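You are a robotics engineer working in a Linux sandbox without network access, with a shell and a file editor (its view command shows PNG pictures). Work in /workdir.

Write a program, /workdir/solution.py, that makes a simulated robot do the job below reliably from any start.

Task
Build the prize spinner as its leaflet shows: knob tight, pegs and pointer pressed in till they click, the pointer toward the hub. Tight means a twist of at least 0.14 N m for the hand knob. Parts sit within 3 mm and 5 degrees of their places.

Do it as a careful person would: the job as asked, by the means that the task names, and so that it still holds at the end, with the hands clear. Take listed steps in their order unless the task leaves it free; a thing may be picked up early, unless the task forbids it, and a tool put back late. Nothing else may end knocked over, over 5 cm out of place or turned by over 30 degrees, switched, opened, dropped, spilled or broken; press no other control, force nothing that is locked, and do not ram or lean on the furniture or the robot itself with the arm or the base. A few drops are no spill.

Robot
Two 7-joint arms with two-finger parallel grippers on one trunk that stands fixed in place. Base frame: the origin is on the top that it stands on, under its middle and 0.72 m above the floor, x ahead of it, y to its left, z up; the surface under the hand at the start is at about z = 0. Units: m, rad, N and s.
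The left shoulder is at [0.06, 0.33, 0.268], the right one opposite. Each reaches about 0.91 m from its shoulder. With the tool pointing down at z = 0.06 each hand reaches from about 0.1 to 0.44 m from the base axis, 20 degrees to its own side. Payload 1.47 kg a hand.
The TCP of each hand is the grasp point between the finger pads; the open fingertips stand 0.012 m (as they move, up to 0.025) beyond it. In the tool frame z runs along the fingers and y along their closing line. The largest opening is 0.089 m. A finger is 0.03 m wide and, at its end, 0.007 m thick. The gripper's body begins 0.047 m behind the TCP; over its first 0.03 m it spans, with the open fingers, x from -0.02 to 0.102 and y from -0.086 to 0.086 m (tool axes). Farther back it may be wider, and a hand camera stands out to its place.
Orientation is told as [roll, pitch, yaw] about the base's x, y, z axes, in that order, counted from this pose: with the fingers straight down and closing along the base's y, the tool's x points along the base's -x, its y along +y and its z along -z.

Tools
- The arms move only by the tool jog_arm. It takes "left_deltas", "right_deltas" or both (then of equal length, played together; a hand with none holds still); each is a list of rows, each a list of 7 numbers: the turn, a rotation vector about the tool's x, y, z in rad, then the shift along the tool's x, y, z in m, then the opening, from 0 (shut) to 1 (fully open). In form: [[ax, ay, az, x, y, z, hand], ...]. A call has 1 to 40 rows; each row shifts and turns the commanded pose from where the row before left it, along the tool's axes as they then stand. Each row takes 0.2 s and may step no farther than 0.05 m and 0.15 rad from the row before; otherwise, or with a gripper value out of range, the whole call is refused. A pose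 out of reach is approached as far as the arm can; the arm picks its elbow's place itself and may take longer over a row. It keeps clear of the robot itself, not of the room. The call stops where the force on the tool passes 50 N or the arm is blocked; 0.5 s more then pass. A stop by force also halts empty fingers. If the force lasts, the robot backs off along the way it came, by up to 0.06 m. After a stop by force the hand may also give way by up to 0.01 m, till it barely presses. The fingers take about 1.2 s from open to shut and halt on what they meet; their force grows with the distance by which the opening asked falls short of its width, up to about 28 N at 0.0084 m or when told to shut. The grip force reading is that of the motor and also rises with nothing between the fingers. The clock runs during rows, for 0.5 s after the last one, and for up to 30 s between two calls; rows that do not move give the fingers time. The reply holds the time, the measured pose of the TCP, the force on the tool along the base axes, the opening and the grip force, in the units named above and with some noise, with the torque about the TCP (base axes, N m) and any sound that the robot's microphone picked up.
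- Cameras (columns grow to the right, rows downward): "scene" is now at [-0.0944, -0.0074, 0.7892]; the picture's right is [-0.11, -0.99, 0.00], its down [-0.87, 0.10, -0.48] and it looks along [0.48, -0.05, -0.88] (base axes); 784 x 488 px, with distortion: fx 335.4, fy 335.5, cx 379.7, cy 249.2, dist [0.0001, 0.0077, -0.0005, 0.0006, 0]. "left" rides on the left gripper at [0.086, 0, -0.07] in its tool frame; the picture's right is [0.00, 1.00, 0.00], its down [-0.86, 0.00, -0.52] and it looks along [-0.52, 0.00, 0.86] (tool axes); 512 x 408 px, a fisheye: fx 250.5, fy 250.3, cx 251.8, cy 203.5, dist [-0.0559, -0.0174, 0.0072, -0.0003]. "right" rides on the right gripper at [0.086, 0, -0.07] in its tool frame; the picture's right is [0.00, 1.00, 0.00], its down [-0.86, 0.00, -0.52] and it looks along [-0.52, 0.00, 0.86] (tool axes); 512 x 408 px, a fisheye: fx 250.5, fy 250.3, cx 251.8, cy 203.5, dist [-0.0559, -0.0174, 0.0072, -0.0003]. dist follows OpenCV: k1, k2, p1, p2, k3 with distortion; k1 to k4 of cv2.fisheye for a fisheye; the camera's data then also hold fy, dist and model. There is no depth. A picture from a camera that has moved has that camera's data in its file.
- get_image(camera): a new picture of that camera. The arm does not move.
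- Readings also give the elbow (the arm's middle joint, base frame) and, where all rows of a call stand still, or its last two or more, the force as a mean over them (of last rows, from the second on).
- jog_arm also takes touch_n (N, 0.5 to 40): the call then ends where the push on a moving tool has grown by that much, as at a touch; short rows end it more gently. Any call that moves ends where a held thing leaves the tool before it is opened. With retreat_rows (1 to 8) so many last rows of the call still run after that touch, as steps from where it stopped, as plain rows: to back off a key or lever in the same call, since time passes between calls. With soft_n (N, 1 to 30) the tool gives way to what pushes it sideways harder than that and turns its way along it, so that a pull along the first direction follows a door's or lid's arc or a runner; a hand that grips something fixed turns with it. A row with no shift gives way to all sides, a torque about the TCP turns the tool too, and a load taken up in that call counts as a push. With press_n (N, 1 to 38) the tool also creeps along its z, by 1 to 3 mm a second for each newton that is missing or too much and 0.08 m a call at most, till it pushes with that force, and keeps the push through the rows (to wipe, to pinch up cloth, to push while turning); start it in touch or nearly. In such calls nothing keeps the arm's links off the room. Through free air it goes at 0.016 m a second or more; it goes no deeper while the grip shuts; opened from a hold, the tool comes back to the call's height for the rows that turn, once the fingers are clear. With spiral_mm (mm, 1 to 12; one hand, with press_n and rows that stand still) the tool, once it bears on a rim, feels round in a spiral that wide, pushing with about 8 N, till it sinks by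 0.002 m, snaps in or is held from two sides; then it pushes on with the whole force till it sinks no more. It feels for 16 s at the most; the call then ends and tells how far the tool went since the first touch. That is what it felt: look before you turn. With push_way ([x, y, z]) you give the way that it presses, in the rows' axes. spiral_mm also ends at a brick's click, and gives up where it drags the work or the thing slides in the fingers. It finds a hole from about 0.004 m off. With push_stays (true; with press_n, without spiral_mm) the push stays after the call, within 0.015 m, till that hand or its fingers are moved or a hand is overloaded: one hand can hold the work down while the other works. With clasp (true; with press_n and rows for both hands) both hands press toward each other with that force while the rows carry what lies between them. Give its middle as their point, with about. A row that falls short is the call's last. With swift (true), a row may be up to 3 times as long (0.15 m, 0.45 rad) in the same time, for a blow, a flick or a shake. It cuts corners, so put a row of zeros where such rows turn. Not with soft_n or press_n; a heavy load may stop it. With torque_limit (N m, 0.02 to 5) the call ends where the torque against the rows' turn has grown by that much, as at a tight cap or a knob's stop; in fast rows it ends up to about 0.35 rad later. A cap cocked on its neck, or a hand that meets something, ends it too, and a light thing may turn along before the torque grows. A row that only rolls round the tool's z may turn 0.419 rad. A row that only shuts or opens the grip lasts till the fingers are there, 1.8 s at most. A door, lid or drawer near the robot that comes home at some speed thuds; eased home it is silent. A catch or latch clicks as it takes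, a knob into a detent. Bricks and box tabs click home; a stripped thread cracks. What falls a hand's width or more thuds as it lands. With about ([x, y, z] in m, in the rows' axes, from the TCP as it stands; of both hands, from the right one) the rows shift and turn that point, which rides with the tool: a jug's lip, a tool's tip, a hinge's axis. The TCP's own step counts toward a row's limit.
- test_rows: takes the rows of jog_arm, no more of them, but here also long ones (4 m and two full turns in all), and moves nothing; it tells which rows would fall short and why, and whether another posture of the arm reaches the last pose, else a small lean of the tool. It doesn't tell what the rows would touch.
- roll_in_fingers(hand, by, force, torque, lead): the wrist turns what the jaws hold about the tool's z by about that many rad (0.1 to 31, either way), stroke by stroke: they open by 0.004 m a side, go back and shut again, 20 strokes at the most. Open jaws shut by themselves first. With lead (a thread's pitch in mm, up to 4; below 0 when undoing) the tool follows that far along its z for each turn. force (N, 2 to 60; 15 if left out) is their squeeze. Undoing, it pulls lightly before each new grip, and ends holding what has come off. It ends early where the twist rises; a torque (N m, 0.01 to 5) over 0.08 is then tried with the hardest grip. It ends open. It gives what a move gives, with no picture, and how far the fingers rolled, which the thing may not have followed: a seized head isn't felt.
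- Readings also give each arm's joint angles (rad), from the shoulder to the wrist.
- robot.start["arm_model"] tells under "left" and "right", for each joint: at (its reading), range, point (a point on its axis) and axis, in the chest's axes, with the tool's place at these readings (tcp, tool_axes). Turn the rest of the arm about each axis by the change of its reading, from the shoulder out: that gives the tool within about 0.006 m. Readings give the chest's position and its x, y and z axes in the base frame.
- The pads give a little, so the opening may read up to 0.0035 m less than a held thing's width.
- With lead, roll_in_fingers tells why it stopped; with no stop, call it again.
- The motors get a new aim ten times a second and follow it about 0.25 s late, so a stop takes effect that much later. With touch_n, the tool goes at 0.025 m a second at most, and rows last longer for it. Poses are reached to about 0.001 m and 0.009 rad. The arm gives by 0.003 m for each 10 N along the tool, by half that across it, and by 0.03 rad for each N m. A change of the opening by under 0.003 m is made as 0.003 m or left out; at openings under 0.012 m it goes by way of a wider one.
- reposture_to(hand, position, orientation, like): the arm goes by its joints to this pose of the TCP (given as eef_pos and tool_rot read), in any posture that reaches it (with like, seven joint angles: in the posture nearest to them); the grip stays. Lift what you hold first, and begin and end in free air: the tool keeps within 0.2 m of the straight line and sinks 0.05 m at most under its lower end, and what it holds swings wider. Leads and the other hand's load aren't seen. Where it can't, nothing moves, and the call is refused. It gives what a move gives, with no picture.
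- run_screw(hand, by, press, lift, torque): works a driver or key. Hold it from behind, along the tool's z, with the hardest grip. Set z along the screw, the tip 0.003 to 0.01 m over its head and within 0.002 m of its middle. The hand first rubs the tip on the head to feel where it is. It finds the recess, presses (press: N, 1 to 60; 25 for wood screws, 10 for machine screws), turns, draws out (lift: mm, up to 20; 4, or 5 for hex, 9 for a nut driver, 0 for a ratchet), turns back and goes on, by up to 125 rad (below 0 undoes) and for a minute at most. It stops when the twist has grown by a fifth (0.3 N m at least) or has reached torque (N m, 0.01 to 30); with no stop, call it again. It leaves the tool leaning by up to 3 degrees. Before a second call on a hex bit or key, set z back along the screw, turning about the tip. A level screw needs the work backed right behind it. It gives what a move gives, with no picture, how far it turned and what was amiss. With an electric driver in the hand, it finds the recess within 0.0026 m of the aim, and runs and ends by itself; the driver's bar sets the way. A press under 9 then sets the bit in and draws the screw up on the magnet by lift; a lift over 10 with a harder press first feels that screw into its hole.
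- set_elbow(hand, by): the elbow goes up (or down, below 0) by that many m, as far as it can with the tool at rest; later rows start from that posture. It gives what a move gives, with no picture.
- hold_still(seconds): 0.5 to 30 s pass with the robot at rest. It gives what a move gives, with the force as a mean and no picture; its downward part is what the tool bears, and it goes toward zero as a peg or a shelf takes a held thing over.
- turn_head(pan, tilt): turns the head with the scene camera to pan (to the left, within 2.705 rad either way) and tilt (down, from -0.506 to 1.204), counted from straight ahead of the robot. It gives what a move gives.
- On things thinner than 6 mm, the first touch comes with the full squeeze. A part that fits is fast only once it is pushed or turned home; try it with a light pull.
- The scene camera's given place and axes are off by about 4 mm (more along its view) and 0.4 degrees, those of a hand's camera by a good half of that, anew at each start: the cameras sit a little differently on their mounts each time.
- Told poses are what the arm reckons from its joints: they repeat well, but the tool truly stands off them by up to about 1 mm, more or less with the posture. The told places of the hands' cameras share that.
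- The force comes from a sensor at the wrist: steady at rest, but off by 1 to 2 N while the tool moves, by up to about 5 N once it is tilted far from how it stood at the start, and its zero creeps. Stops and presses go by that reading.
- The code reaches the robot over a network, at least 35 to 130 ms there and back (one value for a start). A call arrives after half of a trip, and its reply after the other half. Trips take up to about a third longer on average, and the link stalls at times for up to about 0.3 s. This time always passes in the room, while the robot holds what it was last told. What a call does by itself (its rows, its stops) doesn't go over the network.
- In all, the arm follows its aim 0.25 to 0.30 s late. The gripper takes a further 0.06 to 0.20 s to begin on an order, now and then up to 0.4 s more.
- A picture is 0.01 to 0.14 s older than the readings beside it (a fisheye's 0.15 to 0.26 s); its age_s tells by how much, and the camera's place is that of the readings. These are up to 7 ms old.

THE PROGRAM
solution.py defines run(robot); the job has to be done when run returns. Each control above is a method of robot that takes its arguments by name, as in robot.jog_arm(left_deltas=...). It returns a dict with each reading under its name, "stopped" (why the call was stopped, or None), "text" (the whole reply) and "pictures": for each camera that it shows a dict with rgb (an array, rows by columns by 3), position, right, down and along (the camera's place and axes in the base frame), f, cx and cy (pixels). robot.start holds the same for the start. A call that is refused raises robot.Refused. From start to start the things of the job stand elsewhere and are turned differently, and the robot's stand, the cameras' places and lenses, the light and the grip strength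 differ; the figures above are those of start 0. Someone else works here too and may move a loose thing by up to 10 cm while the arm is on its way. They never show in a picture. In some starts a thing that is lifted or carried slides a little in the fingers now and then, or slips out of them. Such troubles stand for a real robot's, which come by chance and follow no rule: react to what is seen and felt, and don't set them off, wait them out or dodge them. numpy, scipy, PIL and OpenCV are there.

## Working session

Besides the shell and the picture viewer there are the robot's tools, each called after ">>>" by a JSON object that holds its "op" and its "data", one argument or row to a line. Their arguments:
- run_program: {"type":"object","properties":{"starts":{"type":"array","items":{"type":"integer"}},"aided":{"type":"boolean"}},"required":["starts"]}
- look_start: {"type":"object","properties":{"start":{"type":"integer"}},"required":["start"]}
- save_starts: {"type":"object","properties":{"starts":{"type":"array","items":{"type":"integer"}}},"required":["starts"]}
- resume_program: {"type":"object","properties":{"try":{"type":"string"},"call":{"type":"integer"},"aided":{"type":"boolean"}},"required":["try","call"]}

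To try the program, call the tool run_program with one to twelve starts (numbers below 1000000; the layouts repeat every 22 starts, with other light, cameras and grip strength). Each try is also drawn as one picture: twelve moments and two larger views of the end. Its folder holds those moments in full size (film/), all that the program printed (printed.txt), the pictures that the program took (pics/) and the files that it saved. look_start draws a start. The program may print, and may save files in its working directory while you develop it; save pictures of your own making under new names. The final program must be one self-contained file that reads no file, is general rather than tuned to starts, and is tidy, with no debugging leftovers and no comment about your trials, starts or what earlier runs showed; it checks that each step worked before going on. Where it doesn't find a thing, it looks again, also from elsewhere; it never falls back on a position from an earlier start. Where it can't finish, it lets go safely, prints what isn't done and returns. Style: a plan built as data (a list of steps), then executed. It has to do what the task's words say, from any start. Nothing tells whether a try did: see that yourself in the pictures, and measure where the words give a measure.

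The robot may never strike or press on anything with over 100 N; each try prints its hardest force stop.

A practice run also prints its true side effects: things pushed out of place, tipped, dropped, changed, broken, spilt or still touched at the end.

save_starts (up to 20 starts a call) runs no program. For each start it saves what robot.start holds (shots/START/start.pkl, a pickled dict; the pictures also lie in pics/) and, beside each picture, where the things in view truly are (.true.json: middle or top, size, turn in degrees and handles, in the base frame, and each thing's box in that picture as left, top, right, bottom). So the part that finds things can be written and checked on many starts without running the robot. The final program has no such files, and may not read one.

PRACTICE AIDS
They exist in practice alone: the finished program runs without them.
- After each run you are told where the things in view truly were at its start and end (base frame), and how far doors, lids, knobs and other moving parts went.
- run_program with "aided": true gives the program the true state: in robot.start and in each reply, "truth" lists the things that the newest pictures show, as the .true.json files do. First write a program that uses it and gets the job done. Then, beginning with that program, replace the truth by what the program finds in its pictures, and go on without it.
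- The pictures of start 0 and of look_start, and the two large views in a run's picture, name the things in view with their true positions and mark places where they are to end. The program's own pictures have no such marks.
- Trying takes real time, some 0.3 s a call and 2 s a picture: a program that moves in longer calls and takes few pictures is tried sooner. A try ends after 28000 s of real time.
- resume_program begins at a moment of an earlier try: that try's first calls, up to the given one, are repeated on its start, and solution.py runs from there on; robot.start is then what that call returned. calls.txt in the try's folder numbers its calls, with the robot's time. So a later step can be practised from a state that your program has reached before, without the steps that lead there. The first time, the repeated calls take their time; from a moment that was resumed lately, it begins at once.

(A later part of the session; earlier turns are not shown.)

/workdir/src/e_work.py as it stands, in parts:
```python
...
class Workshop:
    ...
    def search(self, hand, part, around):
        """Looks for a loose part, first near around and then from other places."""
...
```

```bash
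cd /workdir && sed -n 420,745p src/e_work.py; cat src/f_plan.py
```

```text
        """Slides a ring or the wheel down the axle."""
        if part not in self.stack:
            self.pick(hand, part)
            self.line_up(hand)
            if not (hand.feel_to(hand.holding_at(self.over_axle(hand, AXLE_SHOULDER + 2 * MM)), 4)
                    and hand.tap_in(self.over_axle(hand, AXLE_SHOULDER), 3 * MM)):
                hand.move(hand.tool.shifted(UP * 0.012))
                raise Trouble(f"the {part.name} did not slide onto the axle")
            seat = self.seat(part).at[2] + 1.5 * MM
            for _ in range(4):
                hand.feel_to(hand.aim.shifted(UP * (seat - hand.carried.at[2])), 4)
                print("  lowered to", (hand.carried.at - self.plinth.at) / MM, hand.force)  #dbg
                if hand.carried.at[2] < seat + 2.5 * MM:
                    break
            pose = hand.carried
            hand.ease()
            hand.release()
            hand.rise()
            if part is WHEEL:
                self.wheel = self.seat(WHEEL).spun(pose.yaw - self.plinth.yaw)
            self.stack.append(part)
        self.check_seated(hand, part)

    def looks_seated(self, hand, part):
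        view = hand.look()
        self.follow(hand, view)
        if part is WHEEL:
            sighting = fit([view], part.shape, self.wheel, FREE)
        else:
            blinds = [(PLINTH.shape, self.plinth)]
            sighting = fit([view], part.shape, self.seat(part), [0.2 * MM, 0.2 * MM, 3 * MM, 0, 0, 0], 3, blinds)
        print("  seated", part.name, (sighting.pose.at - self.seat(part).at) / MM, sighting.support)  #dbg
        return sighting.support > 0.35 and sighting.pose.at[2] < self.seat(part).at[2] + 3 * MM

    def check_seated(self, hand, part):
        if not self.looks_seated(hand, part):
            self.overlook(hand)
            if not self.looks_seated(hand, part):
                self.stack.remove(part)
                self.wheel, hand.lost_at = None if part is WHEEL else self.wheel, self.plinth.at
                raise Trouble(f"the {part.name} is not in its place")

    def start_thread(self, hand, part):
        """Turns the knob onto the thread until it holds against a light pull."""
        self.pick(hand, part)
        self.bench = self.bench or Pose(level(hand.load.home.at) + 0.03 * X + UP * BOARD).spun(-math.pi / 2)
        self.line_up(hand)
        hand.tare()
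        if hand.feel_to(hand.aim.shifted(UP * -0.008), 2.5):
            raise Trouble("the knob missed the axle")
        print("  knob touch", (hand.carried.at - self.plinth.at) / MM, hand.force)  #dbg
        hand.jog([hand.aim.spun(-0.1 * n) for n in range(1, 8)], press_n=4)
        print("  knob start", (hand.carried.at - self.plinth.at) / MM, hand.force, hand.torque)  #dbg
        if not hand.tug(4 * MM):
            self.put_back(hand)
            raise Trouble("the knob has not caught the thread")
        hand.release(0.008)
        self.stack.append(part)

    def screw_on(self, hand, part):
        """Starts the knob on the thread and turns it tight."""
        if part not in self.stack:
            self.start_thread(hand, part)
        on_axle = level(self.plinth.at)
        for _ in range(6):
            height = min(hand.tool.at[2], self.seat(part).at[2] + 0.006 + part.grip_height + FINGERTIP)
            hand.travel(Pose(on_axle + UP * height, downward(hand.outward(on_axle) + 0.8)), part.width + 0.008)
            hand.roll(by=25, force=15, torque=0.2, lead=1.0)
            print("  rolled", (hand.tool.at - self.plinth.at) / MM, hand.stopped, hand.force, hand.twist(hand.tool))  #dbg
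            if hand.stopped:
                break
        hand.grip(0.0)
        idle = hand.torque[2]
        for _ in range(8):
            hand.jog([hand.aim.spun(-0.01)])
            twist = hand.torque[2] - idle
            print("  twist", twist, np.degrees(tool_yaw(hand.tool)), idle)  #dbg
            if twist > TIGHT:
                break
        hand.ease()
        hand.grip(part.width + 0.012)
        if twist <= TIGHT:
            raise Trouble("the knob is not tight yet")
        hand.rise()
        self.check_seated(hand, part)

    def hole_bearing(self, hole):
        """How far the hole lies anticlockwise from the station."""
        return wrap(self.wheel.yaw + bearing(HOLES[hole]) - self.plinth.yaw - STATION)

    def empty_holes(self):
        return [hole for hole in range(len(HOLES)) if hole not in self.pegged]

    def station_hole(self):
        return min(self.empty_holes(), key=lambda hole: abs(self.hole_bearing(hole)))

    def over_hole(self, hand, point, tilt=ROCKING):
        """The tool's pose that holds the peg's end at point, its top tilted outward, with the camera outside."""
        outward = bearing(point - self.wheel.at)
        upright = Pose(point).spun(outward + math.pi - tool_yaw(hand.holding_at(Pose(point))))
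        return hand.holding_at(Pose(point, turn(tilt * np.cross(UP, heading(outward))) @ upright.axes))

    def aim_peg(self, hand):
        """Holds the peg over the next hole and sees both in one picture; gives the hole and its mouth."""
        for _ in range(3):
            if abs(self.hole_bearing(self.station_hole())) > 0.6 * SECTOR:
                self.put_back(hand)
                raise Trouble("the wheel has spun on")
            mouth = self.wheel.place(HOLES[self.station_hole()])
            hand.travel(self.over_hole(hand, mouth + UP * 0.023))
            view = hand.look()
            self.check_hold(hand, view)
            self.follow(hand, view)
            hole = self.station_hole()
            rim = fit([view], HOLE, Pose(self.wheel.place(HOLES[hole])), NUDGE, 3, hand.shown_load(view))
            print("   rim", (rim.pose.at - self.wheel.place(HOLES[hole])) @ view.tool.axes / MM, "sup %.2f" % rim.support, rim.count)  #dbg
            if rim.support > 0.7 and rim.count >= 14 and np.linalg.norm(rim.pose.at - mouth) < 0.012:
                return hole, rim.pose.at
        raise Trouble("the next hole is not to be seen")

    def enter_hole(self, hand, mouth, attempt):
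        """Slides the tilted peg across the hole, rights it and pushes lightly; tells whether it sank in."""
        outward = unit(level(mouth - self.wheel.at))
        along = np.cross(UP, outward)
        side, radial, _ = sunflower(attempt)
        target = mouth + along * (side + sum(self.peg_offsets) / (len(self.peg_offsets) + 0.5)) + outward * radial / 2

        def pose(tilt, out, height):
            return self.over_hole(hand, target + (outward * out + UP * height) * MM, tilt)

        hand.move(pose(PEG_TILT, -1.5, 3), 0.01)
        hand.tare()
        hand.jog([pose(PEG_TILT, -1.5, height) for height in (1.5, 0, -1.2)])
        offset = (hand.carried.at - mouth) @ along
        hand.jog([pose(PEG_TILT, out, -2) for out in (-1.5, -0.9, -0.3, 0.3, 0.9, 0.9)]
                 + [pose(*row) for row in np.linspace([PEG_TILT, 0.9, -2], [ROCKING, 0.2, -3.6], 6)[1:]])
        print("  try %d aim %.2f at %.2f out %.2f F %.1f" % (attempt, (target - mouth) @ along / MM, offset / MM, (hand.carried.at - mouth) @ outward / MM, hand.pressure))  #dbg
        depths, forces = [mouth[2] - hand.carried.at[2]], [hand.pressure]
        firm, softness = max(2.5, forces[0]), 0.0
        steps = hand.push(hand.load.hold.at, target + outward * 0.2 * MM, 1 * MM)
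        while firm < 5 and forces[-1] < min(firm + 4.5, 8) and depths[-1] < RIM_DEPTH + PEG_DEPTH:
            depths.append(mouth[2] - next(steps))
            forces.append(max(hand.pressure, forces[-1]))
            if forces[-1] > firm + 2:
                softness = (depths[-1] - np.interp(firm, forces, depths)) / (forces[-1] - firm)
                if softness < 0.08 * MM:
                    break
        print("   slope %.2f" % (softness / MM))  #dbg
        if softness > 0.18 * MM or hand.clicked:
            self.peg_offsets.append(offset)
            return True
        slid = np.interp(firm, forces, depths) - RIM_DEPTH - 0.08 * MM * (firm - 2.5)
        if abs(slid) > 0.8 * MM:
            print("   slid", slid / MM)  #dbg
            hand.load.hold = hand.load.hold.nudged(np.r_[UP * 0.7 * slid, 0, 0, 0])
        return firm >= 5 and hand.tug(depths[-1] + 4 * MM)

    def wedge_peg(self, hand, mouth, wrings):
        """Pushes the peg on as hard as the fingers can hold it."""
        line = mouth - 0.5 * MM * unit(level(mouth - self.wheel.at))
        for height in hand.push(hand.load.hold.at, line, 1.4 * MM):
            if hand.pressure > HOLDING * hand.squeeze and not hand.clicked:
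                hand.wring()
                wrings -= 1
            if hand.clicked or not wrings or height < mouth[2] - RIM_DEPTH - PEG_DEPTH - MM:
                return

    def set_peg(self, hand):
        """Leaves the held peg standing fast in the next hole, between the loosened fingers."""
        for attempt in range(16):
            if hand.load.hold.at[2] < FINGERTIP + PEG.grip_height - 4 * MM:
                self.put_back(hand)
                self.pick(hand, PEG)
            hole, mouth = self.aim_peg(hand)
            if self.enter_hole(hand, mouth, attempt):
                self.wedge_peg(hand, mouth, 3)
                if hand.clicked:
                    break
                if hand.tug(0.011):
                    self.wedge_peg(hand, mouth, 1)
                    break
            else:
                hand.ease(0.01)
        else:
            raise Trouble("the peg does not find its hole")
        self.pegged.add(hole)
        self.proud = None if hand.clicked else hole
        self.wheel = self.wheel.spun(wrap(bearing(hand.carried.at - self.wheel.at) - bearing(self.peg_seat(hole).at - self.wheel.at)))
        hand.ease(2.5 * MM)
        hand.release(1.5 * MM)

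    def press_home(self, hand, part, seat, proud):
        """Presses with the shut fingers on the top of a part that stands proud of its seat, until it clicks."""
        top = seat.at + UP * (part.height + proud)
        over = Pose(top + UP * (FINGERTIP + 8 * MM), downward(tool_yaw(hand.tool)))
        hand.grip(hand.width + 0.01)
        hand.move(hand.aim.shifted(UP * max(0.0, over.at[2] + 4 * MM - hand.aim.at[2])), 0.01)
        hand.travel(over, 0.0)
        hand.grip(0.0)
        hand.move(over.shifted(UP * -7 * MM))
        hand.tare()
        for height in hand.push(UP * FINGERTIP, top, 1.6 * MM):
            if hand.clicked or hand.pressure > 28 or height < top[2] - 0.014:
                break
        home = hand.clicked or (hand.pressure > 28 and height < top[2] - proud + 1 * MM)
        hand.ease(0.012)
        if not home:
            raise Trouble(f"the {part.name} did not click")

    def fit_peg(self, hand, part, number):
        """Presses a peg into the next hole until it clicks."""
        while len(self.pegged) < number or self.proud is not None:
            if self.proud is None:
                if not hand.load and hand.lost_at is None:
                    self.turn_wheel(hand)
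                self.pick_peg(hand)
                self.set_peg(hand)
            else:
                self.press_home(hand, part, self.peg_seat(self.proud), 6 * MM)
                self.proud = None

    def check_pegs(self, hand):
        """Makes sure that every hole holds a peg."""
        self.survey(hand)
        self.fit_peg(hand, PEG, len(HOLES))
        if np.linalg.norm(self.slid) > 0.01:
            self.slide_spinner(hand, -self.slid)
        self.turn_wheel(hand)

    def turn_wheel(self, hand):
        """Turns the wheel by its pegs until an empty hole is at the station, or else until it stands as it was put on."""
        for _ in range(10):
            if self.empty_holes():
                angle = min((SECTOR / 2 - self.hole_bearing(hole)) % (2 * math.pi) for hole in self.empty_holes()) - SECTOR / 2
            else:
                angle = wrap(self.plinth.yaw - self.wheel.yaw)
            if abs(angle) < (SECTOR / 2 if self.empty_holes() else 0.05):
                return
            angle = np.clip(angle, -SECTOR, 1.25 * SECTOR)
            hole = min(self.pegged, key=lambda hole: abs(self.hole_bearing(hole) + angle / 2 - SECTOR / 2))
            self.straddle(hand, hole)
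            self.crank(hand, angle)
            self.follow(hand, hand.look())
        raise Trouble("the wheel does not stay where it is turned")

    def straddle(self, hand, hole):
        """Takes a seated peg loosely between the fingers."""
        def around_peg():
            seat = self.peg_seat(hole).at
            return Pose(seat + UP * (PEG.grip_height + 2 * MM + FINGERTIP), downward(bearing(seat - self.wheel.at) + math.pi))

        astray = hand.tool.place(UP * FINGERTIP) - around_peg().place(UP * FINGERTIP)
        if np.linalg.norm(level(astray)) > 6 * MM or astray[2] > 4 * MM:
            for _ in range(3):
                over = around_peg().shifted(UP * 0.024)
                hand.travel(over, PEG.width + 0.02)
                self.follow(hand, hand.look())
                if np.linalg.norm(level(around_peg().at - over.at)) < 3 * MM:
                    break
            if not hand.feel_to(around_peg(), 4):
                raise Trouble("the fingers met the peg")
            hand.grip(PEG.width + 1.5 * MM)

    def crank(self, hand, angle):
        """Turns the wheel by the peg that stands loosely between the fingers."""
        axle = Pose(self.wheel.at)
        arm = axle.inverse() @ hand.aim
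        count = max(1, math.ceil(abs(angle) / 0.07))
        shares = 0.5 - 0.5 * np.cos(np.linspace(0, math.pi, count + 1)[1:])
        hand.jog([axle.spun(angle * share) @ arm for share in shares])
        self.wheel = self.wheel.spun(angle)
        hand.grip(PEG.width + 0.014)
        hand.rise()

    def set_pointer(self, hand):
        """Leaves the held pointer standing in its socket."""
        hand.travel(hand.holding_at(self.plinth @ Pose(SOCKET + UP * 0.025)))
        view = hand.look()
        self.check_hold(hand, view)
        tenon = fit([view], TENON, view.tool @ hand.load.hold, NUDGE, 3)
        print("   tenon", (tenon.pose.at - (view.tool @ hand.load.hold).at) / MM, tenon.support)  #dbg
        if tenon.support > 0.5:
            hand.load.hold = view.tool.inverse() @ tenon.pose
        blinds = self.built() + hand.shown_load(view)
        plinth = fit([view], PLINTH.shape, self.plinth, np.add(NUDGE, TURNING), 8, blinds).pose
        socket = fit([view], SOCKET_RIM, plinth, NUDGE, 3, blinds)
        print("  socket", socket.pose.at / MM, np.degrees(socket.pose.yaw), socket.support, socket.count)  #dbg
        if socket.support < 0.6:
            raise Trouble("the socket is not to be seen")
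        mouth = socket.pose @ Pose(SOCKET)
        if not hand.feel_to(hand.holding_at(mouth.shifted(UP * 3 * MM)), 4) or not hand.tap_in(mouth, 3 * MM):
            raise Trouble("the pointer missed its socket")
        for height in hand.push(hand.load.hold.at, hand.carried.at, 1.6 * MM):
            if hand.pressure > 5 or height < mouth.at[2] - TENON_DEPTH - 5 * MM:
                break
        if height > mouth.at[2] - TENON_DEPTH / 2:
            hand.ease(0.012)
            raise Trouble("the pointer sticks in its socket")
        self.pointer = mouth.shifted(UP * -TENON_DEPTH)
        hand.ease()
        hand.release(2 * MM)

    def fit_pointer(self, hand, part):
        """Presses the pointer into its socket, its tip toward the hub."""
        if not self.pointer:
            self.pick(hand, part)
            self.set_pointer(hand)
        self.press_home(hand, part, self.pointer, 2 * MM)

    def inspect(self, hand):
        """Looks the finished spinner over."""
        view = self.survey(hand)
        pointer = fit([view], POINTER.shape, self.plinth @ Pose(SOCKET - UP * TENON_DEPTH), np.add(NUDGE, TURNING), 3,
                      [(PLINTH.shape, self.plinth), *self.built()])
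        print("  pointer", (pointer.pose.at - self.pointer.at) / MM, pointer.support, pointer.count)  #dbg
        if self.empty_holes() or pointer.support < 0.4:
            raise Trouble("a peg or the pointer is not to be seen in its place")

    def recover(self, hand):
        """Frees the hand after a trouble and looks at the spinner again."""
        if not hand.load and hand.opening < 0.06:
            hand.grip(hand.width + 0.008)
        self.sighted.clear()
        hand.rise()
        if self.plinth and hand.mount.any():
            self.survey(hand)


# ------------------------------------------------------------------ the plan

@dataclass
class Step:
    name: str
    side: str
    skill: object
    details: tuple = ()
    attempts: int = 8


PLAN = [
    Step("set up the left camera", "left", Workshop.prepare_left),
    Step("find the plinth", "left", Workshop.find_plinth),
    Step("put the collar on the axle", "left", Workshop.thread, (COLLAR,)),
    Step("put the bearing on the axle", "left", Workshop.thread, (BEARING,)),
    Step("put the wheel on the axle", "left", Workshop.thread, (WHEEL,)),
    Step("set up the right camera", "right", Workshop.prepare_right),
    Step("put the washer on the axle", "right", Workshop.thread, (WASHER,)),
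    Step("screw the knob tight", "right", Workshop.screw_on, (KNOB,)),
    *[step for number in range(1, len(HOLES) + 1) for step in (
        Step(f"press in peg {number}", "right", Workshop.fit_peg, (PEG, number)),
        Step(f"turn the wheel on after peg {number}", "right", Workshop.turn_wheel))],
    Step("check the pegs", "right", Workshop.check_pegs),
    Step("press in the pointer", "right", Workshop.fit_pointer, (POINTER,)),
    Step("look the spinner over", "right", Workshop.inspect),
    Step("clear the hand away", "right", Workshop.park),
]


def attempt(name, skill, shop, hand, *details):
    """Runs a skill; tells whether it worked."""
    try:
        skill(shop, hand, *details)
    except (Trouble, hand.robot.Refused) as trouble:
        print(f"{name}: {trouble}")
        return False
    return True


def carry_out(step, shop):
    hand = shop.hands[step.side]
    for number in range(step.attempts):
        if attempt(step.name, step.skill, shop, hand, *step.details):
            return True
        if number % 3 == 2:
            attempt("put back for a new grip", Workshop.put_back, shop, hand)
        attempt("look again", Workshop.recover, shop, hand)
    attempt("let go", Workshop.put_back, shop, hand)
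    return False


def run(robot):
    robot = Spy(robot)  #dbg
    shop = Workshop(robot)
    first = load_state(shop)  #dbg
    for number, step in enumerate(PLAN):
        if number < first: continue  #dbg
        dump_state(shop, number, robot)  #dbg
        if number >= STOP: return  #dbg
        print("== %s (call %d, look %d, t %.0f)" % (step.name, robot.calls, robot.n, robot.last["t"]))  #dbg
        if not carry_out(step, shop):
            print("Not done: " + "; ".join(left.name for left in PLAN[number:]))
            return
    print("The spinner is built.")
```

```bash
cd /workdir && cat src/b_seeing.py src/d_hands.py; cat dev/dbg.py
```

```text
# -------------------------------------------------------------------- seeing

def told_pose(picture):
    u, _, vt = np.linalg.svd(np.array([picture["right"], picture["down"], picture["along"]]).T)
    return Pose(np.array(picture["position"], float), u @ vt)


class View:
    """One picture of a hand's fisheye camera."""

    LAST_ROW = 335
    WIDEST_ANGLE = 0.98

    def __init__(self, picture, tool, mount):
        self.image = picture["rgb"].astype(np.float32)
        self.focal = np.array([picture["f"], picture["fy"]])
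        self.centre = np.array([picture["cx"], picture["cy"]])
        self.distortion = np.r_[picture["dist"][:4][::-1], 1]
        self.told = told_pose(picture)
        self.camera = self.told.nudged(mount)
        self.tool = tool
        self.blinds = []        # shapes and poses of what is in the way

    @cached_property
    def board_colour(self):
        """The colour of the tan board, which is picked out against the hand's white body."""
        white = np.median(self.image[-28:-8, 200:310].reshape(-1, 3), axis=0) + 1
        pixels = self.image[:self.LAST_ROW:4, ::4].reshape(-1, 3) + 1
        red, green, blue = np.log(pixels / white).T
        tan = pixels[(abs(red - green - 0.13) < 0.13) & (abs(blue - green + 0.33) < 0.17) & (green > -0.7)]
        if len(tan) < 50:
            return white * [1.42, 1.25, 0.93]
        return np.median(tan[tan[:, 1] >= np.percentile(tan[:, 1], 40)], axis=0)

    def project(self, points, camera=None):
        camera = camera or self.camera
        local = (points - camera.at) @ camera.axes
        across = np.hypot(local[..., 0], local[..., 1]) + 1e-12
        angle = np.arctan2(across, local[..., 2])
        spread = angle * np.polyval(self.distortion, np.minimum(angle, 1.3) ** 2) / across
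        return local[..., :2] * spread[..., None] * self.focal + self.centre

    def frames(self, points):
        pixels = self.project(points)
        ahead = unit(points - self.camera.at) @ self.camera.axes[:, 2]
        return ((ahead > math.cos(self.WIDEST_ANGLE)) & (pixels > 5).all(-1)
                & (pixels < [self.image.shape[1] - 6, self.LAST_ROW]).all(-1))

    def shows(self, points, blinds=()):
        shown = self.frames(points)
        for shape, pose in [*self.blinds, *blinds]:
            back = pose.inverse()
            shown &= ~shape.hides(back.place(points), back.place(self.camera.at), 0.8 * MM)
        return shown

    def sample(self, pixels):
        pixels = pixels.astype(np.float32)
        return cv2.remap(self.image, pixels[..., 0], pixels[..., 1], cv2.INTER_CUBIC)

    def match(self, shape, pose, reach, blinds=()):
        """Pairs the shape's visible edges with picture edges up to reach pixels away."""
        edges = shape.edges(pose.inverse().place(self.camera.at))
        edges = edges[self.shows(pose.place(edges[:, :3]), blinds)]
        if not len(edges):
            return Matches(self, np.zeros((0, 3)), *np.zeros((2, 0, 2)), np.zeros(0))
        pixels = self.project(pose.place(edges[:, :3]))
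        along = unit(self.project(pose.place(edges[:, :3] + 0.1 * MM * edges[:, 3:])) - pixels)
        across = along[:, ::-1] * [1, -1]
        steps = np.arange(-reach - 2, reach + 2.01, 0.25)
        line = pixels[:, None] + steps[:, None] * across[:, None]
        profile = sum(self.sample(line + side * along[:, None]) for side in (-0.8, 0, 0.8)) / 3
        slope = 4 * np.linalg.norm(gaussian_filter1d(profile, 2.5, axis=1, order=1), axis=2)
        before, peak, after = slope[:, :-2], slope[:, 1:-1], slope[:, 2:]
        steps = steps[1:-1]
        is_peak = (peak >= before) & (peak > after) & (abs(steps) <= reach)
        merit = is_peak * peak * np.exp(-0.5 * (steps / (0.7 * reach)) ** 2)
        best = np.arange(len(edges)), merit.argmax(1)
        bend = np.minimum(before[best] - 2 * peak[best] + after[best], -1e-6)
        offset = steps[best[1]] + 0.25 * np.clip(0.5 * (before[best] - after[best]) / bend, -1, 1)
        contrast = is_peak[best] * peak[best] / (4 + 0.06 * profile.mean((1, 2)))
        return Matches(self, edges[:, :3], pixels + offset[:, None] * across, across, np.clip(contrast, 0, 1) ** 2)


@dataclass
class Matches:
    view: View
    points: np.ndarray
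    pixels: np.ndarray
    across: np.ndarray
    weights: np.ndarray

    def misses(self, pose, camera=None):
        return ((self.view.project(pose.place(self.points), camera) - self.pixels) * self.across).sum(1)


@dataclass
class Sighting:
    pose: Pose
    support: float      # share of the visible edges that the picture confirms
    count: int          # number of visible edge points


def clearest(sightings):
    return max(sightings, key=lambda sighting: sighting.support)


def solve(misses, weights, change, spread, scale):
    """Improves change by robust least squares; its parts are expected to lie within spread."""
    spread = np.asarray(spread, float)
    free = np.flatnonzero(spread)
    change = change.copy()
    for _ in range(3):
        now = misses(change)
        slopes = np.array([misses(change + 1e-6 * np.eye(len(spread))[i]) - now for i in free]).T / 1e-6
        trust = weights / (scale ** 2 + now ** 2)
        normal = slopes.T @ (slopes * trust[:, None]) + np.diag(spread[free] ** -2)
        change[free] -= np.linalg.solve(normal, slopes.T @ (trust * now) + change[free] / spread[free] ** 2)
    return change


def fit(views, shape, guess, spread, reach=5, blinds=()):
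    """Moves the shape from guess until its edges lie on those in the views."""
    def misses(change):
        return np.concatenate([matches.misses(guess.nudged(change)) for matches in found])

    change = np.zeros(6)
    for limit in [r for r in (12, 8, 5, 3, 2) if r <= reach] + [1.5, 1.5]:
        found = [view.match(shape, guess.nudged(change), limit, blinds) for view in views]
        weights = np.concatenate([matches.weights for matches in found])
        if len(weights) < 6:
            return Sighting(guess, 0.0, len(weights))
        change = solve(misses, weights, change, spread, limit / 4)
    support = np.mean((abs(misses(change)) < 0.9) * np.sqrt(weights))
    return Sighting(guess.nudged(change), float(support), len(weights))


def crossing(views, points):
    """Where the lines from the views' cameras through the points come closest together."""
    rays = [unit(point - view.camera.at) for view, point in zip(views, points)]
    across = [1.002 * np.eye(3) - np.outer(ray, ray) for ray in rays]
    return np.linalg.solve(sum(across), sum(matrix @ point for matrix, point in zip(across, points)))


def finger_middle(view, width):
    """Where along the tool's y the middle between the fingertips shows, or None if they are unclear."""
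    places = []
    for side in (-1, 1):
        edge = np.array([[0.015, side * (width / 2 + 0.0073), z, *UP] for z in np.linspace(0.017, 0.023, 8)])
        sighting = fit([view], Shape([], [edge]), view.tool, [0, 2 * MM, 0, 0, 0, 0], 3)
        if sighting.support < 0.8:
            return None
        places.append((view.tool.inverse() @ sighting.pose).at[1])
    return np.mean(places) if abs(places[0] - places[1]) < 2.5 * MM else None


def calibrate(views, shape, guess):
    """Finds how the camera really sits on its mount, from views of one thing that lies still."""
    def misses(change):
        return np.concatenate([m.misses(guess.nudged(change[:6]), m.view.told.nudged(change[6:])) for m in found])

    found = [view.match(shape, fit([view], shape, guess, FREE, 8).pose, 1.5) for view in views]
    weights = np.concatenate([matches.weights for matches in found])
    change = np.zeros(12)
    for scale in (3, 1, 0.5, 0.4):
        change = solve(misses, weights, change, FREE + [1 * MM] * 3 + [0.002] * 3, scale)
    return change[6:], guess.nudged(change[:6]), float(np.median(abs(misses(change))))



# --------------------------------------------------------------------- hands

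FULL_WIDTH = 0.0888
FINGER_WIDTH = 0.03
FINGERTIP = 0.0247      # how far the fingertips stand beyond the TCP
CLEAR_HEIGHT = 0.135    # all that stands on the board is lower than this
SIDEWAYS_GIVE = 0.3     # a loaded arm yields outward by this share of what it yields upward


@dataclass
class Load:
    part: Part
    hold: Pose          # the part in the tool's axes
    home: Pose          # where the part stood


class Hand:
    """One arm.  It keeps track of the pose that was commanded, as rows build on that."""

    def __init__(self, robot, side):
        self.robot, self.side = robot, side
        self.sign = 1 if side == "left" else -1
        self.shoulder = np.array([0.06, 0.33 * self.sign, 0.268])
        self.mount = np.zeros(6)
        self.camera_places = []     # the tool in the camera's axes, as told with each picture
        self.middles = []           # where the camera saw the middle between the fingers
        self.load = None
        self.lost_at = None         # where its load slipped out
        self.clicked = False
        self.read(robot.start)
        self.tare()
        self.opening = self.width
        self.aim = self.tool

    def read(self, reply):
        side = self.side
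        rotation = Rotation.from_euler("xyz", reply[side + "_tool_rot"]).as_matrix()
        self.tool = Pose(np.array(reply[side + "_eef_pos"]), rotation @ TOOL_DOWN)
        self.force = np.array(reply[side + "_ft_force"])
        self.torque = np.array(reply[side + "_wrist_torque"])
        self.width = reply[side + "_width"]
        self.squeeze = reply[side + "_grip_force"]
        self.joints = reply[side + "_joint angles"]
        self.stopped = reply["stopped"]
        self.clicked |= any(line.startswith("heard:") and ("snap" in line or "click" in line)
                            for line in reply["text"].splitlines())

    def tare(self):
        """From now on pressure and clicked tell what is new."""
        self.idle, self.clicked = self.force[2], False

    @property
    def pressure(self):
        """How hard the hand pushes down."""
        return self.force[2] - self.idle

    @property
    def carried(self):
        """Where the held part is."""
        return self.tool @ self.load.hold

    def holding_at(self, pose):
        """The tool's pose that puts the held part at pose."""
        return pose @ self.load.hold.inverse()

    def shown_load(self, view):
        """The held part, if any, as something in the view's way."""
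        return [(self.load.part.shape, view.tool @ self.load.hold)] if self.load else []

    def outward(self, point):
        return bearing(point - self.shoulder)

    def twist(self, pose, near=math.pi):
        """How far the wrist is wound at this pose; it reaches from about 0.3 to 5.9."""
        return near + wrap(tool_yaw(pose) - self.outward(pose.at) - near)

    def path(self, goal, step):
        """Poses on a straight line to goal, turning the way that the wrist can go."""
        start = self.aim
        twist_from = self.twist(start, math.pi + self.sign * self.joints[6])
        small = np.linalg.norm(turn_vector(start.axes.T @ goal.axes)) < 0.2
        twist_to = self.twist(goal, twist_from if small else math.pi)
        lean_from, lean_to = (turn_vector(swing(-UP, pose.axes[:, 2])) for pose in (start, goal))
        count = max(1, math.ceil(np.linalg.norm(goal.at - start.at) / step))
        while True:
            poses = []
            for share in np.linspace(0, 1, count + 1):
                at = start.at + share * (goal.at - start.at)
                yaw = self.outward(at) + twist_from + share * (twist_to - twist_from)
                poses.append(Pose(at, turn(lean_from + share * (lean_to - lean_from)) @ downward(yaw)))
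            if all(np.linalg.norm(turn_vector(a.axes.T @ b.axes)) < 0.145 for a, b in zip(poses, poses[1:])):
                return poses[1:]
            count += 1

    def jog(self, poses, **options):
        """Runs through the poses, one a row."""
        rows, before = [], self.aim
        for pose in poses:
            step = before.inverse() @ pose
            rows.append([*map(float, np.r_[turn_vector(step.axes), step.at]), min(1.0, self.opening / FULL_WIDTH)])
            before = pose
        for first in range(0, len(rows), 40):
            self.read(self.robot.jog_arm(**{self.side + "_deltas": rows[first:first + 40]}, **options))
            if self.stopped:
                break
        self.aim = self.tool if self.stopped or "press_n" in options else poses[-1]
        if self.load and self.opening == 0 and self.width < self.load.part.width / 2:
            part, self.load, self.lost_at = self.load.part, None, self.tool.at
            raise Trouble(f"the {part.name} slipped out of the fingers")

    def move(self, goal, step=0.04):
        """Goes to goal through free air and makes sure that it got there."""
        for _ in range(3):
            self.jog(self.path(goal, step))
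            if self.stopped:
                raise Trouble(f"the {self.side} arm was stopped: {self.stopped}")
            error = self.tool.at - goal.at
            error_turn = turn_vector(self.tool.axes @ goal.axes.T)
            if np.linalg.norm(error) < 1.8 * MM and np.linalg.norm(error_turn) < 0.015:
                self.aim = Pose(goal.at + 0.25 * error, turn(0.25 * error_turn) @ goal.axes)
                return
            print("   resync", self.side, error / MM, error_turn)  #dbg
            self.aim = self.tool
            if np.linalg.norm(error) > 5 * MM:
                self.ease()
                break
        raise Trouble(f"the {self.side} hand cannot reach {np.round(goal.at, 3)}")

    def feel_to(self, goal, newtons):
        """Goes slowly toward goal; tells whether it got there without meeting that force."""
        self.jog(self.path(goal, 0.004), touch_n=newtons)
        return not self.stopped

    def rise(self):
        """Goes straight up until the fingers and their load clear everything."""
        lowest = min(self.aim.at[2] - FINGERTIP, self.carried.at[2] if self.load else math.inf)
        if lowest < CLEAR_HEIGHT - 0.005:
            self.move(self.aim.shifted(UP * (CLEAR_HEIGHT - lowest)), 0.025)

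    def travel(self, goal, opening=None):
        """Goes up, across and down to goal."""
        turning = np.linalg.norm(turn_vector(self.aim.axes.T @ goal.axes)) > 0.3
        if turning or np.linalg.norm(level(goal.at - self.aim.at)) > 0.012:
            self.rise()
            self.opening = self.opening if opening is None else opening
            hang = max(FINGERTIP, self.tool.at[2] - self.carried.at[2] if self.load else 0)
            if goal.at[2] < CLEAR_HEIGHT + hang - 0.005:
                self.move(Pose(level(goal.at) + UP * (CLEAR_HEIGHT + hang), goal.axes))
        self.opening = self.opening if opening is None else opening
        self.move(goal, 0.03)

    def tap_in(self, mouth, depth):
        """Finds the close fit that the held part enters at mouth by light taps around it; tells whether it is in."""
        self.move(self.holding_at(mouth.shifted(UP * 2 * MM)), 0.01)
        self.tare()
        middle = self.aim.shifted(0.5 * level(mouth.at - self.carried.at))
        sink, taps, lift = 3 * MM, 0, []
        while taps < 36:
            spot = middle.shifted(sunflower(taps) - UP * sink)
            self.jog([spot.shifted(UP * height * MM) for height in lift] + [spot])
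            print("     tap", taps, np.round((self.carried.at - mouth.at) / MM, 1), round(self.pressure, 1))  #dbg
            if self.pressure > 1.5:
                sink, taps, lift = sink - MM * (self.pressure > 5), taps + 1, [4, 4, 2]
            elif mouth.at[2] - self.carried.at[2] < depth:
                sink, lift = sink + 1.2 * MM, []
            else:
                return True
        self.ease(5 * MM)
        return False

    def push(self, anchor, line, step):
        """Presses down step by step, keeping the tool's point anchor on the plumb line through line.

        Yields that point's height after each step.
        """
        stiff = 0.0
        while True:
            before = self.tool.place(anchor)
            astray = level(line - before)
            astray[abs(astray) < 0.5 * MM] = 0
            give = SIDEWAYS_GIVE * stiff * step * heading(self.outward(line))
            self.jog([self.aim.shifted(0.6 * astray - give - UP * step)])
            if self.stopped:
                raise Trouble(f"the {self.side} arm was stopped: {self.stopped}")
            height = self.tool.place(anchor)[2]
            stiff = np.clip(1 - (before[2] - height) / step, 0, 1) * (self.pressure > 1.5)
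            print("     push z %.2f F %.1f side %s f %s" % (height / MM, self.pressure, np.round((self.tool.place(anchor) - line)[:2] / MM, 2), self.force[:2]))  #dbg
            yield height

    def wring(self):
        """Twists the held part to and fro about its upright axis, which eases a tight fit."""
        axis = Pose(self.carried.at)
        arm = axis.inverse() @ self.aim
        self.jog([axis.spun(angle) @ arm for angle in (0.08, 0.14, 0.04, -0.08, -0.14, -0.04, 0)])
        print("     push z %.2f F %.1f side [0 0] f [0 0]" % (self.carried.at[2] / MM, self.pressure))  #dbg

    def tug(self, height):
        """Lifts the held part by up to height, but stops if it is held fast; tells whether it is."""
        self.ease()
        start = self.aim
        for share in np.linspace(0, 1, round(height / (1.4 * MM)) + 1)[1:]:
            self.jog([start.shifted(UP * height * share)])
            print("     tug %.1f %.1f" % ((self.tool.at[2] - start.at[2]) / MM, self.pressure))  #dbg
            if self.pressure < -2:
                self.jog(self.path(start, 3 * MM))
                return True
        return False

    def ease(self, up=0.0):
        """Takes the load off the arm by asking for the pose that it has."""
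        self.jog([self.tool.shifted(UP * up * share) for share in ((0.2, 0.5, 1) if up else (0,))])

    def grip(self, opening):
        self.opening = opening
        self.jog([self.aim])

    def release(self, margin=0.012):
        part, self.load = self.load.part, None
        self.grip(max(part.width, self.width) + margin)

    def roll(self, **options):
        self.read(self.robot.roll_in_fingers(hand=self.side, **options))
        self.aim, self.opening = self.tool, self.width

    def look(self):
        """A picture at rest.  The camera's pose is told more finely than the tool's, so the view goes by that."""
        time.sleep(0.45)
        picture = self.robot.get_image(camera=self.side)["pictures"][self.side]
        camera = told_pose(picture)
        self.camera_places.append(camera.inverse() @ self.tool)
        tool = Pose(np.mean([place.at for place in self.camera_places], axis=0),
                    Rotation.from_matrix([place.axes for place in self.camera_places]).mean().as_matrix())
        view = View(picture, camera @ tool, self.mount)
        middle = finger_middle(view, self.width) if self.load else None
        if middle is not None:
            self.middles.append(middle)
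        view.blinds.append((finger_shape(self.width), view.tool))
        return view

# ---- development only
import pickle
np.set_printoptions(precision=4, suppress=True, linewidth=200)
class Spy:
    def __init__(s, robot):
        s.r = robot; s.start = robot.start; s.Refused = robot.Refused; s.last = robot.start; s.n = 0; s.calls = 0; s.truth = robot.start.get('truth', [])
    def __getattr__(s, name):
        def call(**kw):
            rep = getattr(s.r, name)(**kw); s.calls += 1
            if 'truth' in rep: s.truth = rep['truth']
            if name == 'get_image':
                cam = kw['camera']; p = rep['pictures'][cam]
                pickle.dump((p, {k: v for k, v in s.last.items() if k not in ('pictures', 'truth', 'arm_model')}, rep.get('truth')), open(f'look{s.n:03d}_{cam}.pkl', 'wb'))
                s.n += 1
                if 'truth' in rep:
                    tcp = np.array(s.last[cam + '_eef_pos'])
                    print('   T look', s.n - 1, np.round(tcp * 1000).tolist(), [(t['name'].split()[-1], *np.round(np.array(t['centre']) * 1000).astype(int).tolist(), t['tilt']) for t in rep['truth'] if np.linalg.norm(np.array(t['centre']) - tcp + [0, 0, .025]) < .04])
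                hs = [l for l in rep['text'].split('\n') if l.startswith('heard')]
                if hs: print('   ~ (image)', hs)
            elif name != 'test_rows':
                s.last = rep
                ex = [l for l in rep['text'].split('\n') if not l.startswith(('t:', 'left_', 'right_', 'chest', 'head pan', 'left joints', 'right joints'))]
                ex = [l for l in ex if 'changed by as much as was asked' not in l]
                if ex: print('   ~', s.calls, name, [e[:260] for e in ex])
            return rep
        return call
def dump_state(shop, number, robot):
    P = lambda p: None if p is None else (p.at.tolist(), p.axes.tolist())
    st = dict(number=number, call=robot.calls + BASE_CALL, bench=P(shop.bench), plinth=P(shop.plinth), wheel=P(shop.wheel), stack=[p.name for p in shop.stack], pegged=[int(h) for h in shop.pegged], offsets=[float(a) for a in shop.peg_offsets],
              sighted={k: [P(p) for p in v] for k, v in shop.sighted.items()},
              other={k: (v.tolist() if isinstance(v, np.ndarray) else v) for k, v in shop.__dict__.items() if isinstance(v, (float, int, np.ndarray))},
              hands={s: dict(mount=P(h.mount) if isinstance(h.mount, Pose) else h.mount.tolist(), aim=P(h.aim), opening=float(h.opening), places=[P(q) for q in h.camera_places], middles=[float(m) for m in h.middles]) for s, h in shop.hands.items()})
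    st['other'] = {k: float(v) if isinstance(v, np.floating) else v for k, v in st['other'].items()}
    open(f'state{number:02d}.txt', 'w').write(repr(st))
def load_state(shop):
    global BASE_CALL
    st = RESUME
    if not st: return 0
    BASE_CALL = st['call']
    P = lambda p: None if p is None else Pose(np.array(p[0]), np.array(p[1]))
    parts = {p.name: p for p in (COLLAR, BEARING, WHEEL, WASHER, KNOB)}
    shop.plinth, shop.wheel, shop.stack, shop.pegged = P(st['plinth']), P(st['wheel']), [parts[n] for n in st['stack']], set(st['pegged'])
    shop.bench = P(st['bench']) if 'bench' in st else shop.plinth and Pose(level(shop.plinth.place(np.array([.122,-.2385,0])))+UP*BOARD).spun(-math.pi/2)
    shop.peg_offsets = st.get('offsets', [])
    shop.sighted = {k: [P(p) for p in v] for k, v in st['sighted'].items()}
    for k, v in st['other'].items(): setattr(shop, k, np.array(v) if isinstance(v, list) else v)
    for s, h in st['hands'].items():
        hand = shop.hands[s]; hand.mount = P(h['mount']) if len(h['mount']) == 2 else np.array(h['mount']); hand.opening = h['opening']
        hand.camera_places = [P(q) for q in h.get('places', [])]
        hand.middles = h.get('middles', [])
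        if h['aim']: hand.aim = P(h['aim'])
    return st['number']
BASE_CALL = 0
RESUME = None
STOP = 99
_run = run
def run(robot):
    try: _run(robot)
    except Exception:
        import traceback; print(traceback.format_exc())
    print("\n" * 3000)
```

```bash
cd /workdir && ls dev runs | tr '\n' ' '; echo; cat dev/e_drop.py; echo -----; cat dev/e_mess.py; echo -----; cat dev/e_up.py; echo ------; cat dev/shop.py; cat dev/tr.sh
```

```text
dev: build.sh core0.py core1.py dbg.py e_drag.py e_drop.py e_fric.py e_mess.py e_ptr.py e_snap.py e_top.py e_up.py exp_head.py fit0.py geo.py kin.py lib0.py lib1.py m1.py m2.py meas.py mont.py off.py pr.sh shop.py shots.py slide.py st0_8.txt sum.py t1.py t2.py t3.py t4.py t5.py topdata.py tr.sh up.py x1.py x10.py x11.py x12.py x2.py x3.py x4.py x5.py x6.py x7.py x8.py x9.py  runs: 002_start1 004_start0 005_start0 006_start0 007_start0 008_start0 009_start0 010_start0 011_start0 012_start0 013_start0 014_start0 015_start0 016_start0 017_start0 018_start0 019_start0 019_start1 019_start10 019_start11 019_start2 019_start3 019_start4 019_start5 019_start6 019_start7 019_start8 019_start9 020_start0 021_start0 022_start0 023_start0 024_start0 025_start0 026_start0 027_start0 028_start0 029_start0 030_start0 031_start0 032_start0 033_start0 034_start0 035_start0 036_start0 037_start0 038_start0 038_start1 038_start2 038_start3 039_start0 039_start2 039_start4 039_start5 039_start6 039_start7 039_start8 039_start9 040_start0 041_start0 042_start0 043_start0 044_start0 045_start0 046_start12 046_start13 046_start14 046_start15 046_start16 046_start17 046_start18 046_start19 050_start101 050_start17 050_start20 050_start21 050_start22 050_start23 050_start24 050_start25 051_start0 051_start1 051_start2 051_start3 051_start4 051_start5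 051_start6 051_start7 052_start26 052_start27 052_start28 052_start29 052_start30 052_start31 052_start32 052_start33 052_start34 052_start35 052_start36 052_start37 053_start27 054_start27 055_start27 
import random
def drop_on_the_way(hand, goal):
    poses = hand.path(goal, 0.04); k = random.randint(1, len(poses) - 1)
    rows, before = [], hand.aim
    for i, pose in enumerate(poses):
        step = before.inverse() @ pose; before = pose
        rows.append([*map(float, np.r_[turn_vector(step.axes), step.at]), 0.0 if i < k - 2 else (hand.load.part.width + 0.006) / FULL_WIDTH])
    hand.opening = hand.load.part.width + 0.006; name = hand.load.part.name; hand.load = None
    hand.read(hand.robot.jog_arm(**{hand.side + "_deltas": rows[:40]})); hand.aim = hand.tool
    print("DROP", name, k, len(poses))
def _run(robot):
    robot = Spy(robot); shop = Workshop(robot); L, R = shop.hands['left'], shop.hands['right']
    random.seed(int(robot.start['right_eef_pos'][0] * 1e4))
    shop.prepare_left(L); shop.find_plinth(L); dump_state(shop, 0, robot)
    for hand, part in ((L, COLLAR), (L, BEARING), (R, WASHER), (R, KNOB), (R, POINTER), (L, WHEEL)):
        try:
            hand.lost_at = None; shop.pick(hand, part)
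            goal = hand.holding_at(shop.plinth @ Pose(SOCKET)) if part is POINTER else hand.holding_at(shop.over_axle(hand, .077))
            goal = Pose(level(goal.at) + UP * hand.aim.at[2] + Y * 0.11 * (part is WHEEL), goal.axes)
            drop_on_the_way(hand, goal)
            at = hand.tool.at
            if part in (BEARING, POINTER, WHEEL):
                for dy, twist in ((0, 0.6), (0.1, 1.5), (0.2, 0.6)):
                    hand.travel(shop.lookout(hand, np.array([0.3, shop.plinth.at[1] + dy * hand.sign, 0]), twist), FULL_WIDTH); hand.look()
                shop.park(hand)
        except Trouble as t: print(part.name, t); hand.load = None
    for t in robot.get_image(camera='scene')['truth'] if 0 else robot.r.get_image(camera='scene')['truth']:
        if t['name'].split()[-1] in ('collar', 'bearing', 'washer', 'knob', 'pointer', 'wheel'): print('END', t['name'].split()[-1], t['centre'], t['tilt'])
-----
def _run(robot):
    robot = Spy(robot); shop = Workshop(robot); load_state(shop); hand = shop.hands['right']
    P = shop.plinth
    rng = np.random.default_rng(SEED)
    spots = [(0.17,-0.12,.012),(0.125,-0.04,.036),(-0.03,-0.107,.03),(0.02,-0.055,.068),(0.165,-0.25,.012),(0.045,-0.28,.02),(-0.03,-0.235,.022),(0.02,-0.11,.03)]
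    for x,y,z in spots[:COUNT]:
        shop.pick(hand, PEG)
        at = level(P.place(np.array([x,y,0.]))) + UP*(z+0.012)
        if -0.12<y<-0.1 and x<.1: at[2] = 0.075
        yaw = hand.outward(at)+rng.uniform(0.9,2.2)
        tool = Pose(at, downward(yaw, 0.65)); tool = tool.shifted(at - (tool@hand.load.hold).at)
        try:
            hand.travel(tool); hand.release(0.02); hand.rise()
        except Trouble as t:
            print(t); hand.load=None; hand.grip(.04); hand.rise()
        hand.lost_at=None
    for x,y in ((0.28,-0.2),(0.3,-0.3),(0.4,-0.22),(0.4,-0.33),(0.33,-0.12)):
        for tw,h in ((0.6,0.2),(1.5,0.18)):
            hand.travel(shop.lookout(hand,np.array([x,y,0.]),tw,h), FULL_WIDTH); hand.look()
    print([(t['centre'],t['tilt'],t['yaw']) for t in robot.truth if 'peg' in t['name']])
    dump_state(shop, 40, robot)
-----
def _run(robot):
    robot = Spy(robot); shop = Workshop(robot); load_state(shop); hand = shop.hands['right']
    for i in range(N):
        hand.lost_at = np.array(AT)
        print('== peg',i,robot.calls)
        if not carry_out(Step('peg', 'right', Workshop.fit_peg, (PEG, len(shop.pegged)+1), 3), shop): break
        carry_out(Step('turn', 'right', Workshop.turn_wheel), shop)
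        dump_state(shop, 41+i, robot)
------
# offline workshop from a state file
exec(open('/workdir/dev/off.py').read())
for f in ('d_hands','e_work'): exec(open(f'/workdir/src/{f}.py').read())
def mkshop(run,step):
    st=eval(open(f'/workdir/runs/{run}/state{step:02d}.txt').read())
    P=lambda p: None if p is None else Pose(np.array(p[0]),np.array(p[1]))
    shop=Workshop.__new__(Workshop); parts={p.name:p for p in (COLLAR,BEARING,WHEEL,WASHER,KNOB)}
    shop.plinth,shop.wheel,shop.stack,shop.pegged=P(st['plinth']),P(st['wheel']),[parts[n] for n in st['stack']],set(st['pegged'])
    shop.height_error=st['other']['height_error']; shop.failed_grasps=0; shop.sighted={}; shop.proud=None
    shop.hands={}
    for side,h in st['hands'].items():
        hand=Hand.__new__(Hand); hand.side=side; hand.sign=1 if side=='left' else -1; hand.shoulder=np.array([.06,.33*hand.sign,.268]); hand.mount=np.array(h['mount']); hand.load=None; hand.middles=h['middles']
        shop.hands[side]=hand
    return shop
def slook(shop,run,n):
    f=glob.glob(f'/workdir/runs/{run}/look{n:03d}_*.pkl')[0]
    return loadview(f,shop.hands['left' if 'left' in f.split('/')[-1] else 'right'].mount)
def tr(v,name): return [(*np.round(np.array(t['centre'])*1000).astype(int).tolist(),t['tilt']) for t in v.truth if name in t['name']]
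cd /workdir
for d in runs/$1_start*; do echo "##### $d"; K='^[a-zA-Z]|^ ~.*(thud|pop|left the tool|force on the tool passed|blocked)|slid|^ pointer|hold pointer' D='^== |slope' python3 dev/sum.py $d | cut -c1-${2:-160} | uniq -c | sed 's/^ *1 //' | head -${3:-24}; done
```

```bash
cd /workdir && awk '/== press in the pointer/,/== clear/' runs/052_start27/printed.txt | cut -c1-170 | head -70; grep -h "push z" runs/052_start3[0-7]/printed.txt | python3 -c "
import sys,re,numpy as np
r=[]
for l in sys.stdin:
    m=re.search(r'z (\S+) F (\S+) side .* f \[\s*(\S+)\s+(\S+?)\s*\]',l)
    if m: r.append(list(map(float,m.groups())))
r=np.array(r); s=np.hypot(r[:,2],r[:,3]); k=r[:,0]>84
print(len(r), np.percentile(s[k],[50,90,99,100]), k.sum())"
```

```text
== press in the pointer (call 479, look 90, t 860)
    found pointer [(378.4, -230.3, 14.0, 0.93)]
    found pointer [(379.1, -230.6, 14.0, 0.93)]
    found pointer [(379.1, -230.6, 14.0, 0.93)]
   grasp: 8 free 0
    found pointer [(379.3, -230.7, 14.0, 0.91)]
   foot [ 379.1668 -230.6508   13.9454]
    found pointer [(379.3, -230.7, 14.0, 0.91)]
   grasp: 8 free 0
  gripped 0.0216 [0.0974 0.2312 0.4   ]
   centred by -0.17504484401087428
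   slid? 1.2664633767103064 0.486055850982666
   hold pointer [-0.4792  0.8001  3.4131] [-0.      0.      4.7672] sup 0.50 110 tw 1.27
   tenon [ 0.0338 -0.1252 -0.0006] 0.5851588249206543
  socket [277.7514 -76.1695  36.4062] 2.964084248011832 1.0 28
     tap 0 [ 0.2 -0.4 -0.9] -0.1
     tap 0 [ 0.2 -0.2 -2.4] 0.1
     tap 0 [ 0.4 -0.1 -3.5] -0.1
     push z 31.89 F 0.0 side [-0.1 -0.2] f [0.4 0.4]
     push z 29.59 F 0.3 side [ 0.1 -0.1] f [0.3 0.3]
     push z 28.89 F 1.0 side [ 0.3 -0.1] f [-0.2  0.3]
     push z 28.79 F 4.7 side [0.5 0. ] f [-1.1 -0.4]
     push z 28.69 F 8.5 side [0.65 0.12] f [-1.5 -0.2]
   ~ 509 jog_arm ['stopped in row 1 (right hand): the held thing left the tool; the commanded pose is now the measured one']
press in the pointer: the right arm was stopped: stopped in row 1 (right hand): the held thing left the tool; the commanded pose is now the measured one
   follow [277.4296 -74.9191  59.4079] yaw 1.33 tilt 0.03 sup 0.93 123
   survey 0 True 0.44 0.88
   survey 1 True 0.42 0.95
   survey 2 True 0.58 0.88
   survey 3 True 0.39 0.95
   survey 4 True 0.52 0.98
   survey 5 True 0.55 0.98
   survey 6 True 0.51 1.00
   survey 7 True 0.43 0.98
   plinth yaw 2.75
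     push z 90.80 F 1.5 side [ 0.15 -0.67] f [-0.2  0.6]
     push z 90.50 F 4.5 side [0.35 0.03] f [-1.   0.7]
     push z 90.70 F 9.0 side [1.   0.98] f [-1.9  0.4]
     push z 90.30 F 10.5 side [0.17 0.7 ] f [-1.2  0.8]
     push z 90.20 F 12.4 side [0.07 0.8 ] f [-1.5  1.1]
     push z 90.10 F 17.1 side [0.32 0.75] f [-2.7  1. ]
     push z 86.20 F 11.3 side [ 1.42 -1.25] f [1.4 1.4]
     push z 85.40 F 11.6 side [ 1.67 -0.75] f [2.6 0.9]
     push z 85.00 F 13.2 side [ 1.55 -0.3 ] f [5.5 1.1]
     push z 84.70 F 14.5 side [1.5 0.3] f [7.  1.4]
     push z 84.40 F 18.7 side [1.52 0.45] f [7.2 1.2]
     push z 84.21 F 19.9 side [1.57 0.69] f [8.3 1.3]
     push z 84.21 F 20.8 side [1.72 0.52] f [9.1 1.6]
     push z 84.01 F 23.0 side [2.05 0.87] f [12.1  2.5]
     push z 83.52 F 23.4 side [1.95 0.39] f [14.6  2.8]
     push z 83.32 F 25.0 side [2.   0.34] f [15.7  2.2]
     push z 83.12 F 28.0 side [1.92 0.43] f [17.5  2.7]
     push z 83.02 F 29.5 side [2.05 0.28] f [18.8  2.3]
== look the spinner over (call 538, look 96, t 935)
   follow [272.2895 -76.1094  59.4001] yaw 0.60 tilt 0.01 sup 0.78 144
   survey 0 True 0.53 0.94
   survey 1 True 0.47 0.92
   survey 2 True 0.47 0.92
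   survey 3 True 0.44 0.97
   survey 4 True 0.57 1.00
   survey 5 True 0.44 1.00
   survey 6 True 0.47 0.98
   survey 7 True 0.42 0.96
   plinth yaw 2.38
  pointer [-5.2866 -0.8419  0.    ] 0.955162525177002 93
== clear the hand away (call 541, look 97, t 937)
915 [1.62788206 2.88185003 3.96091449 4.5607017 ] 65
```

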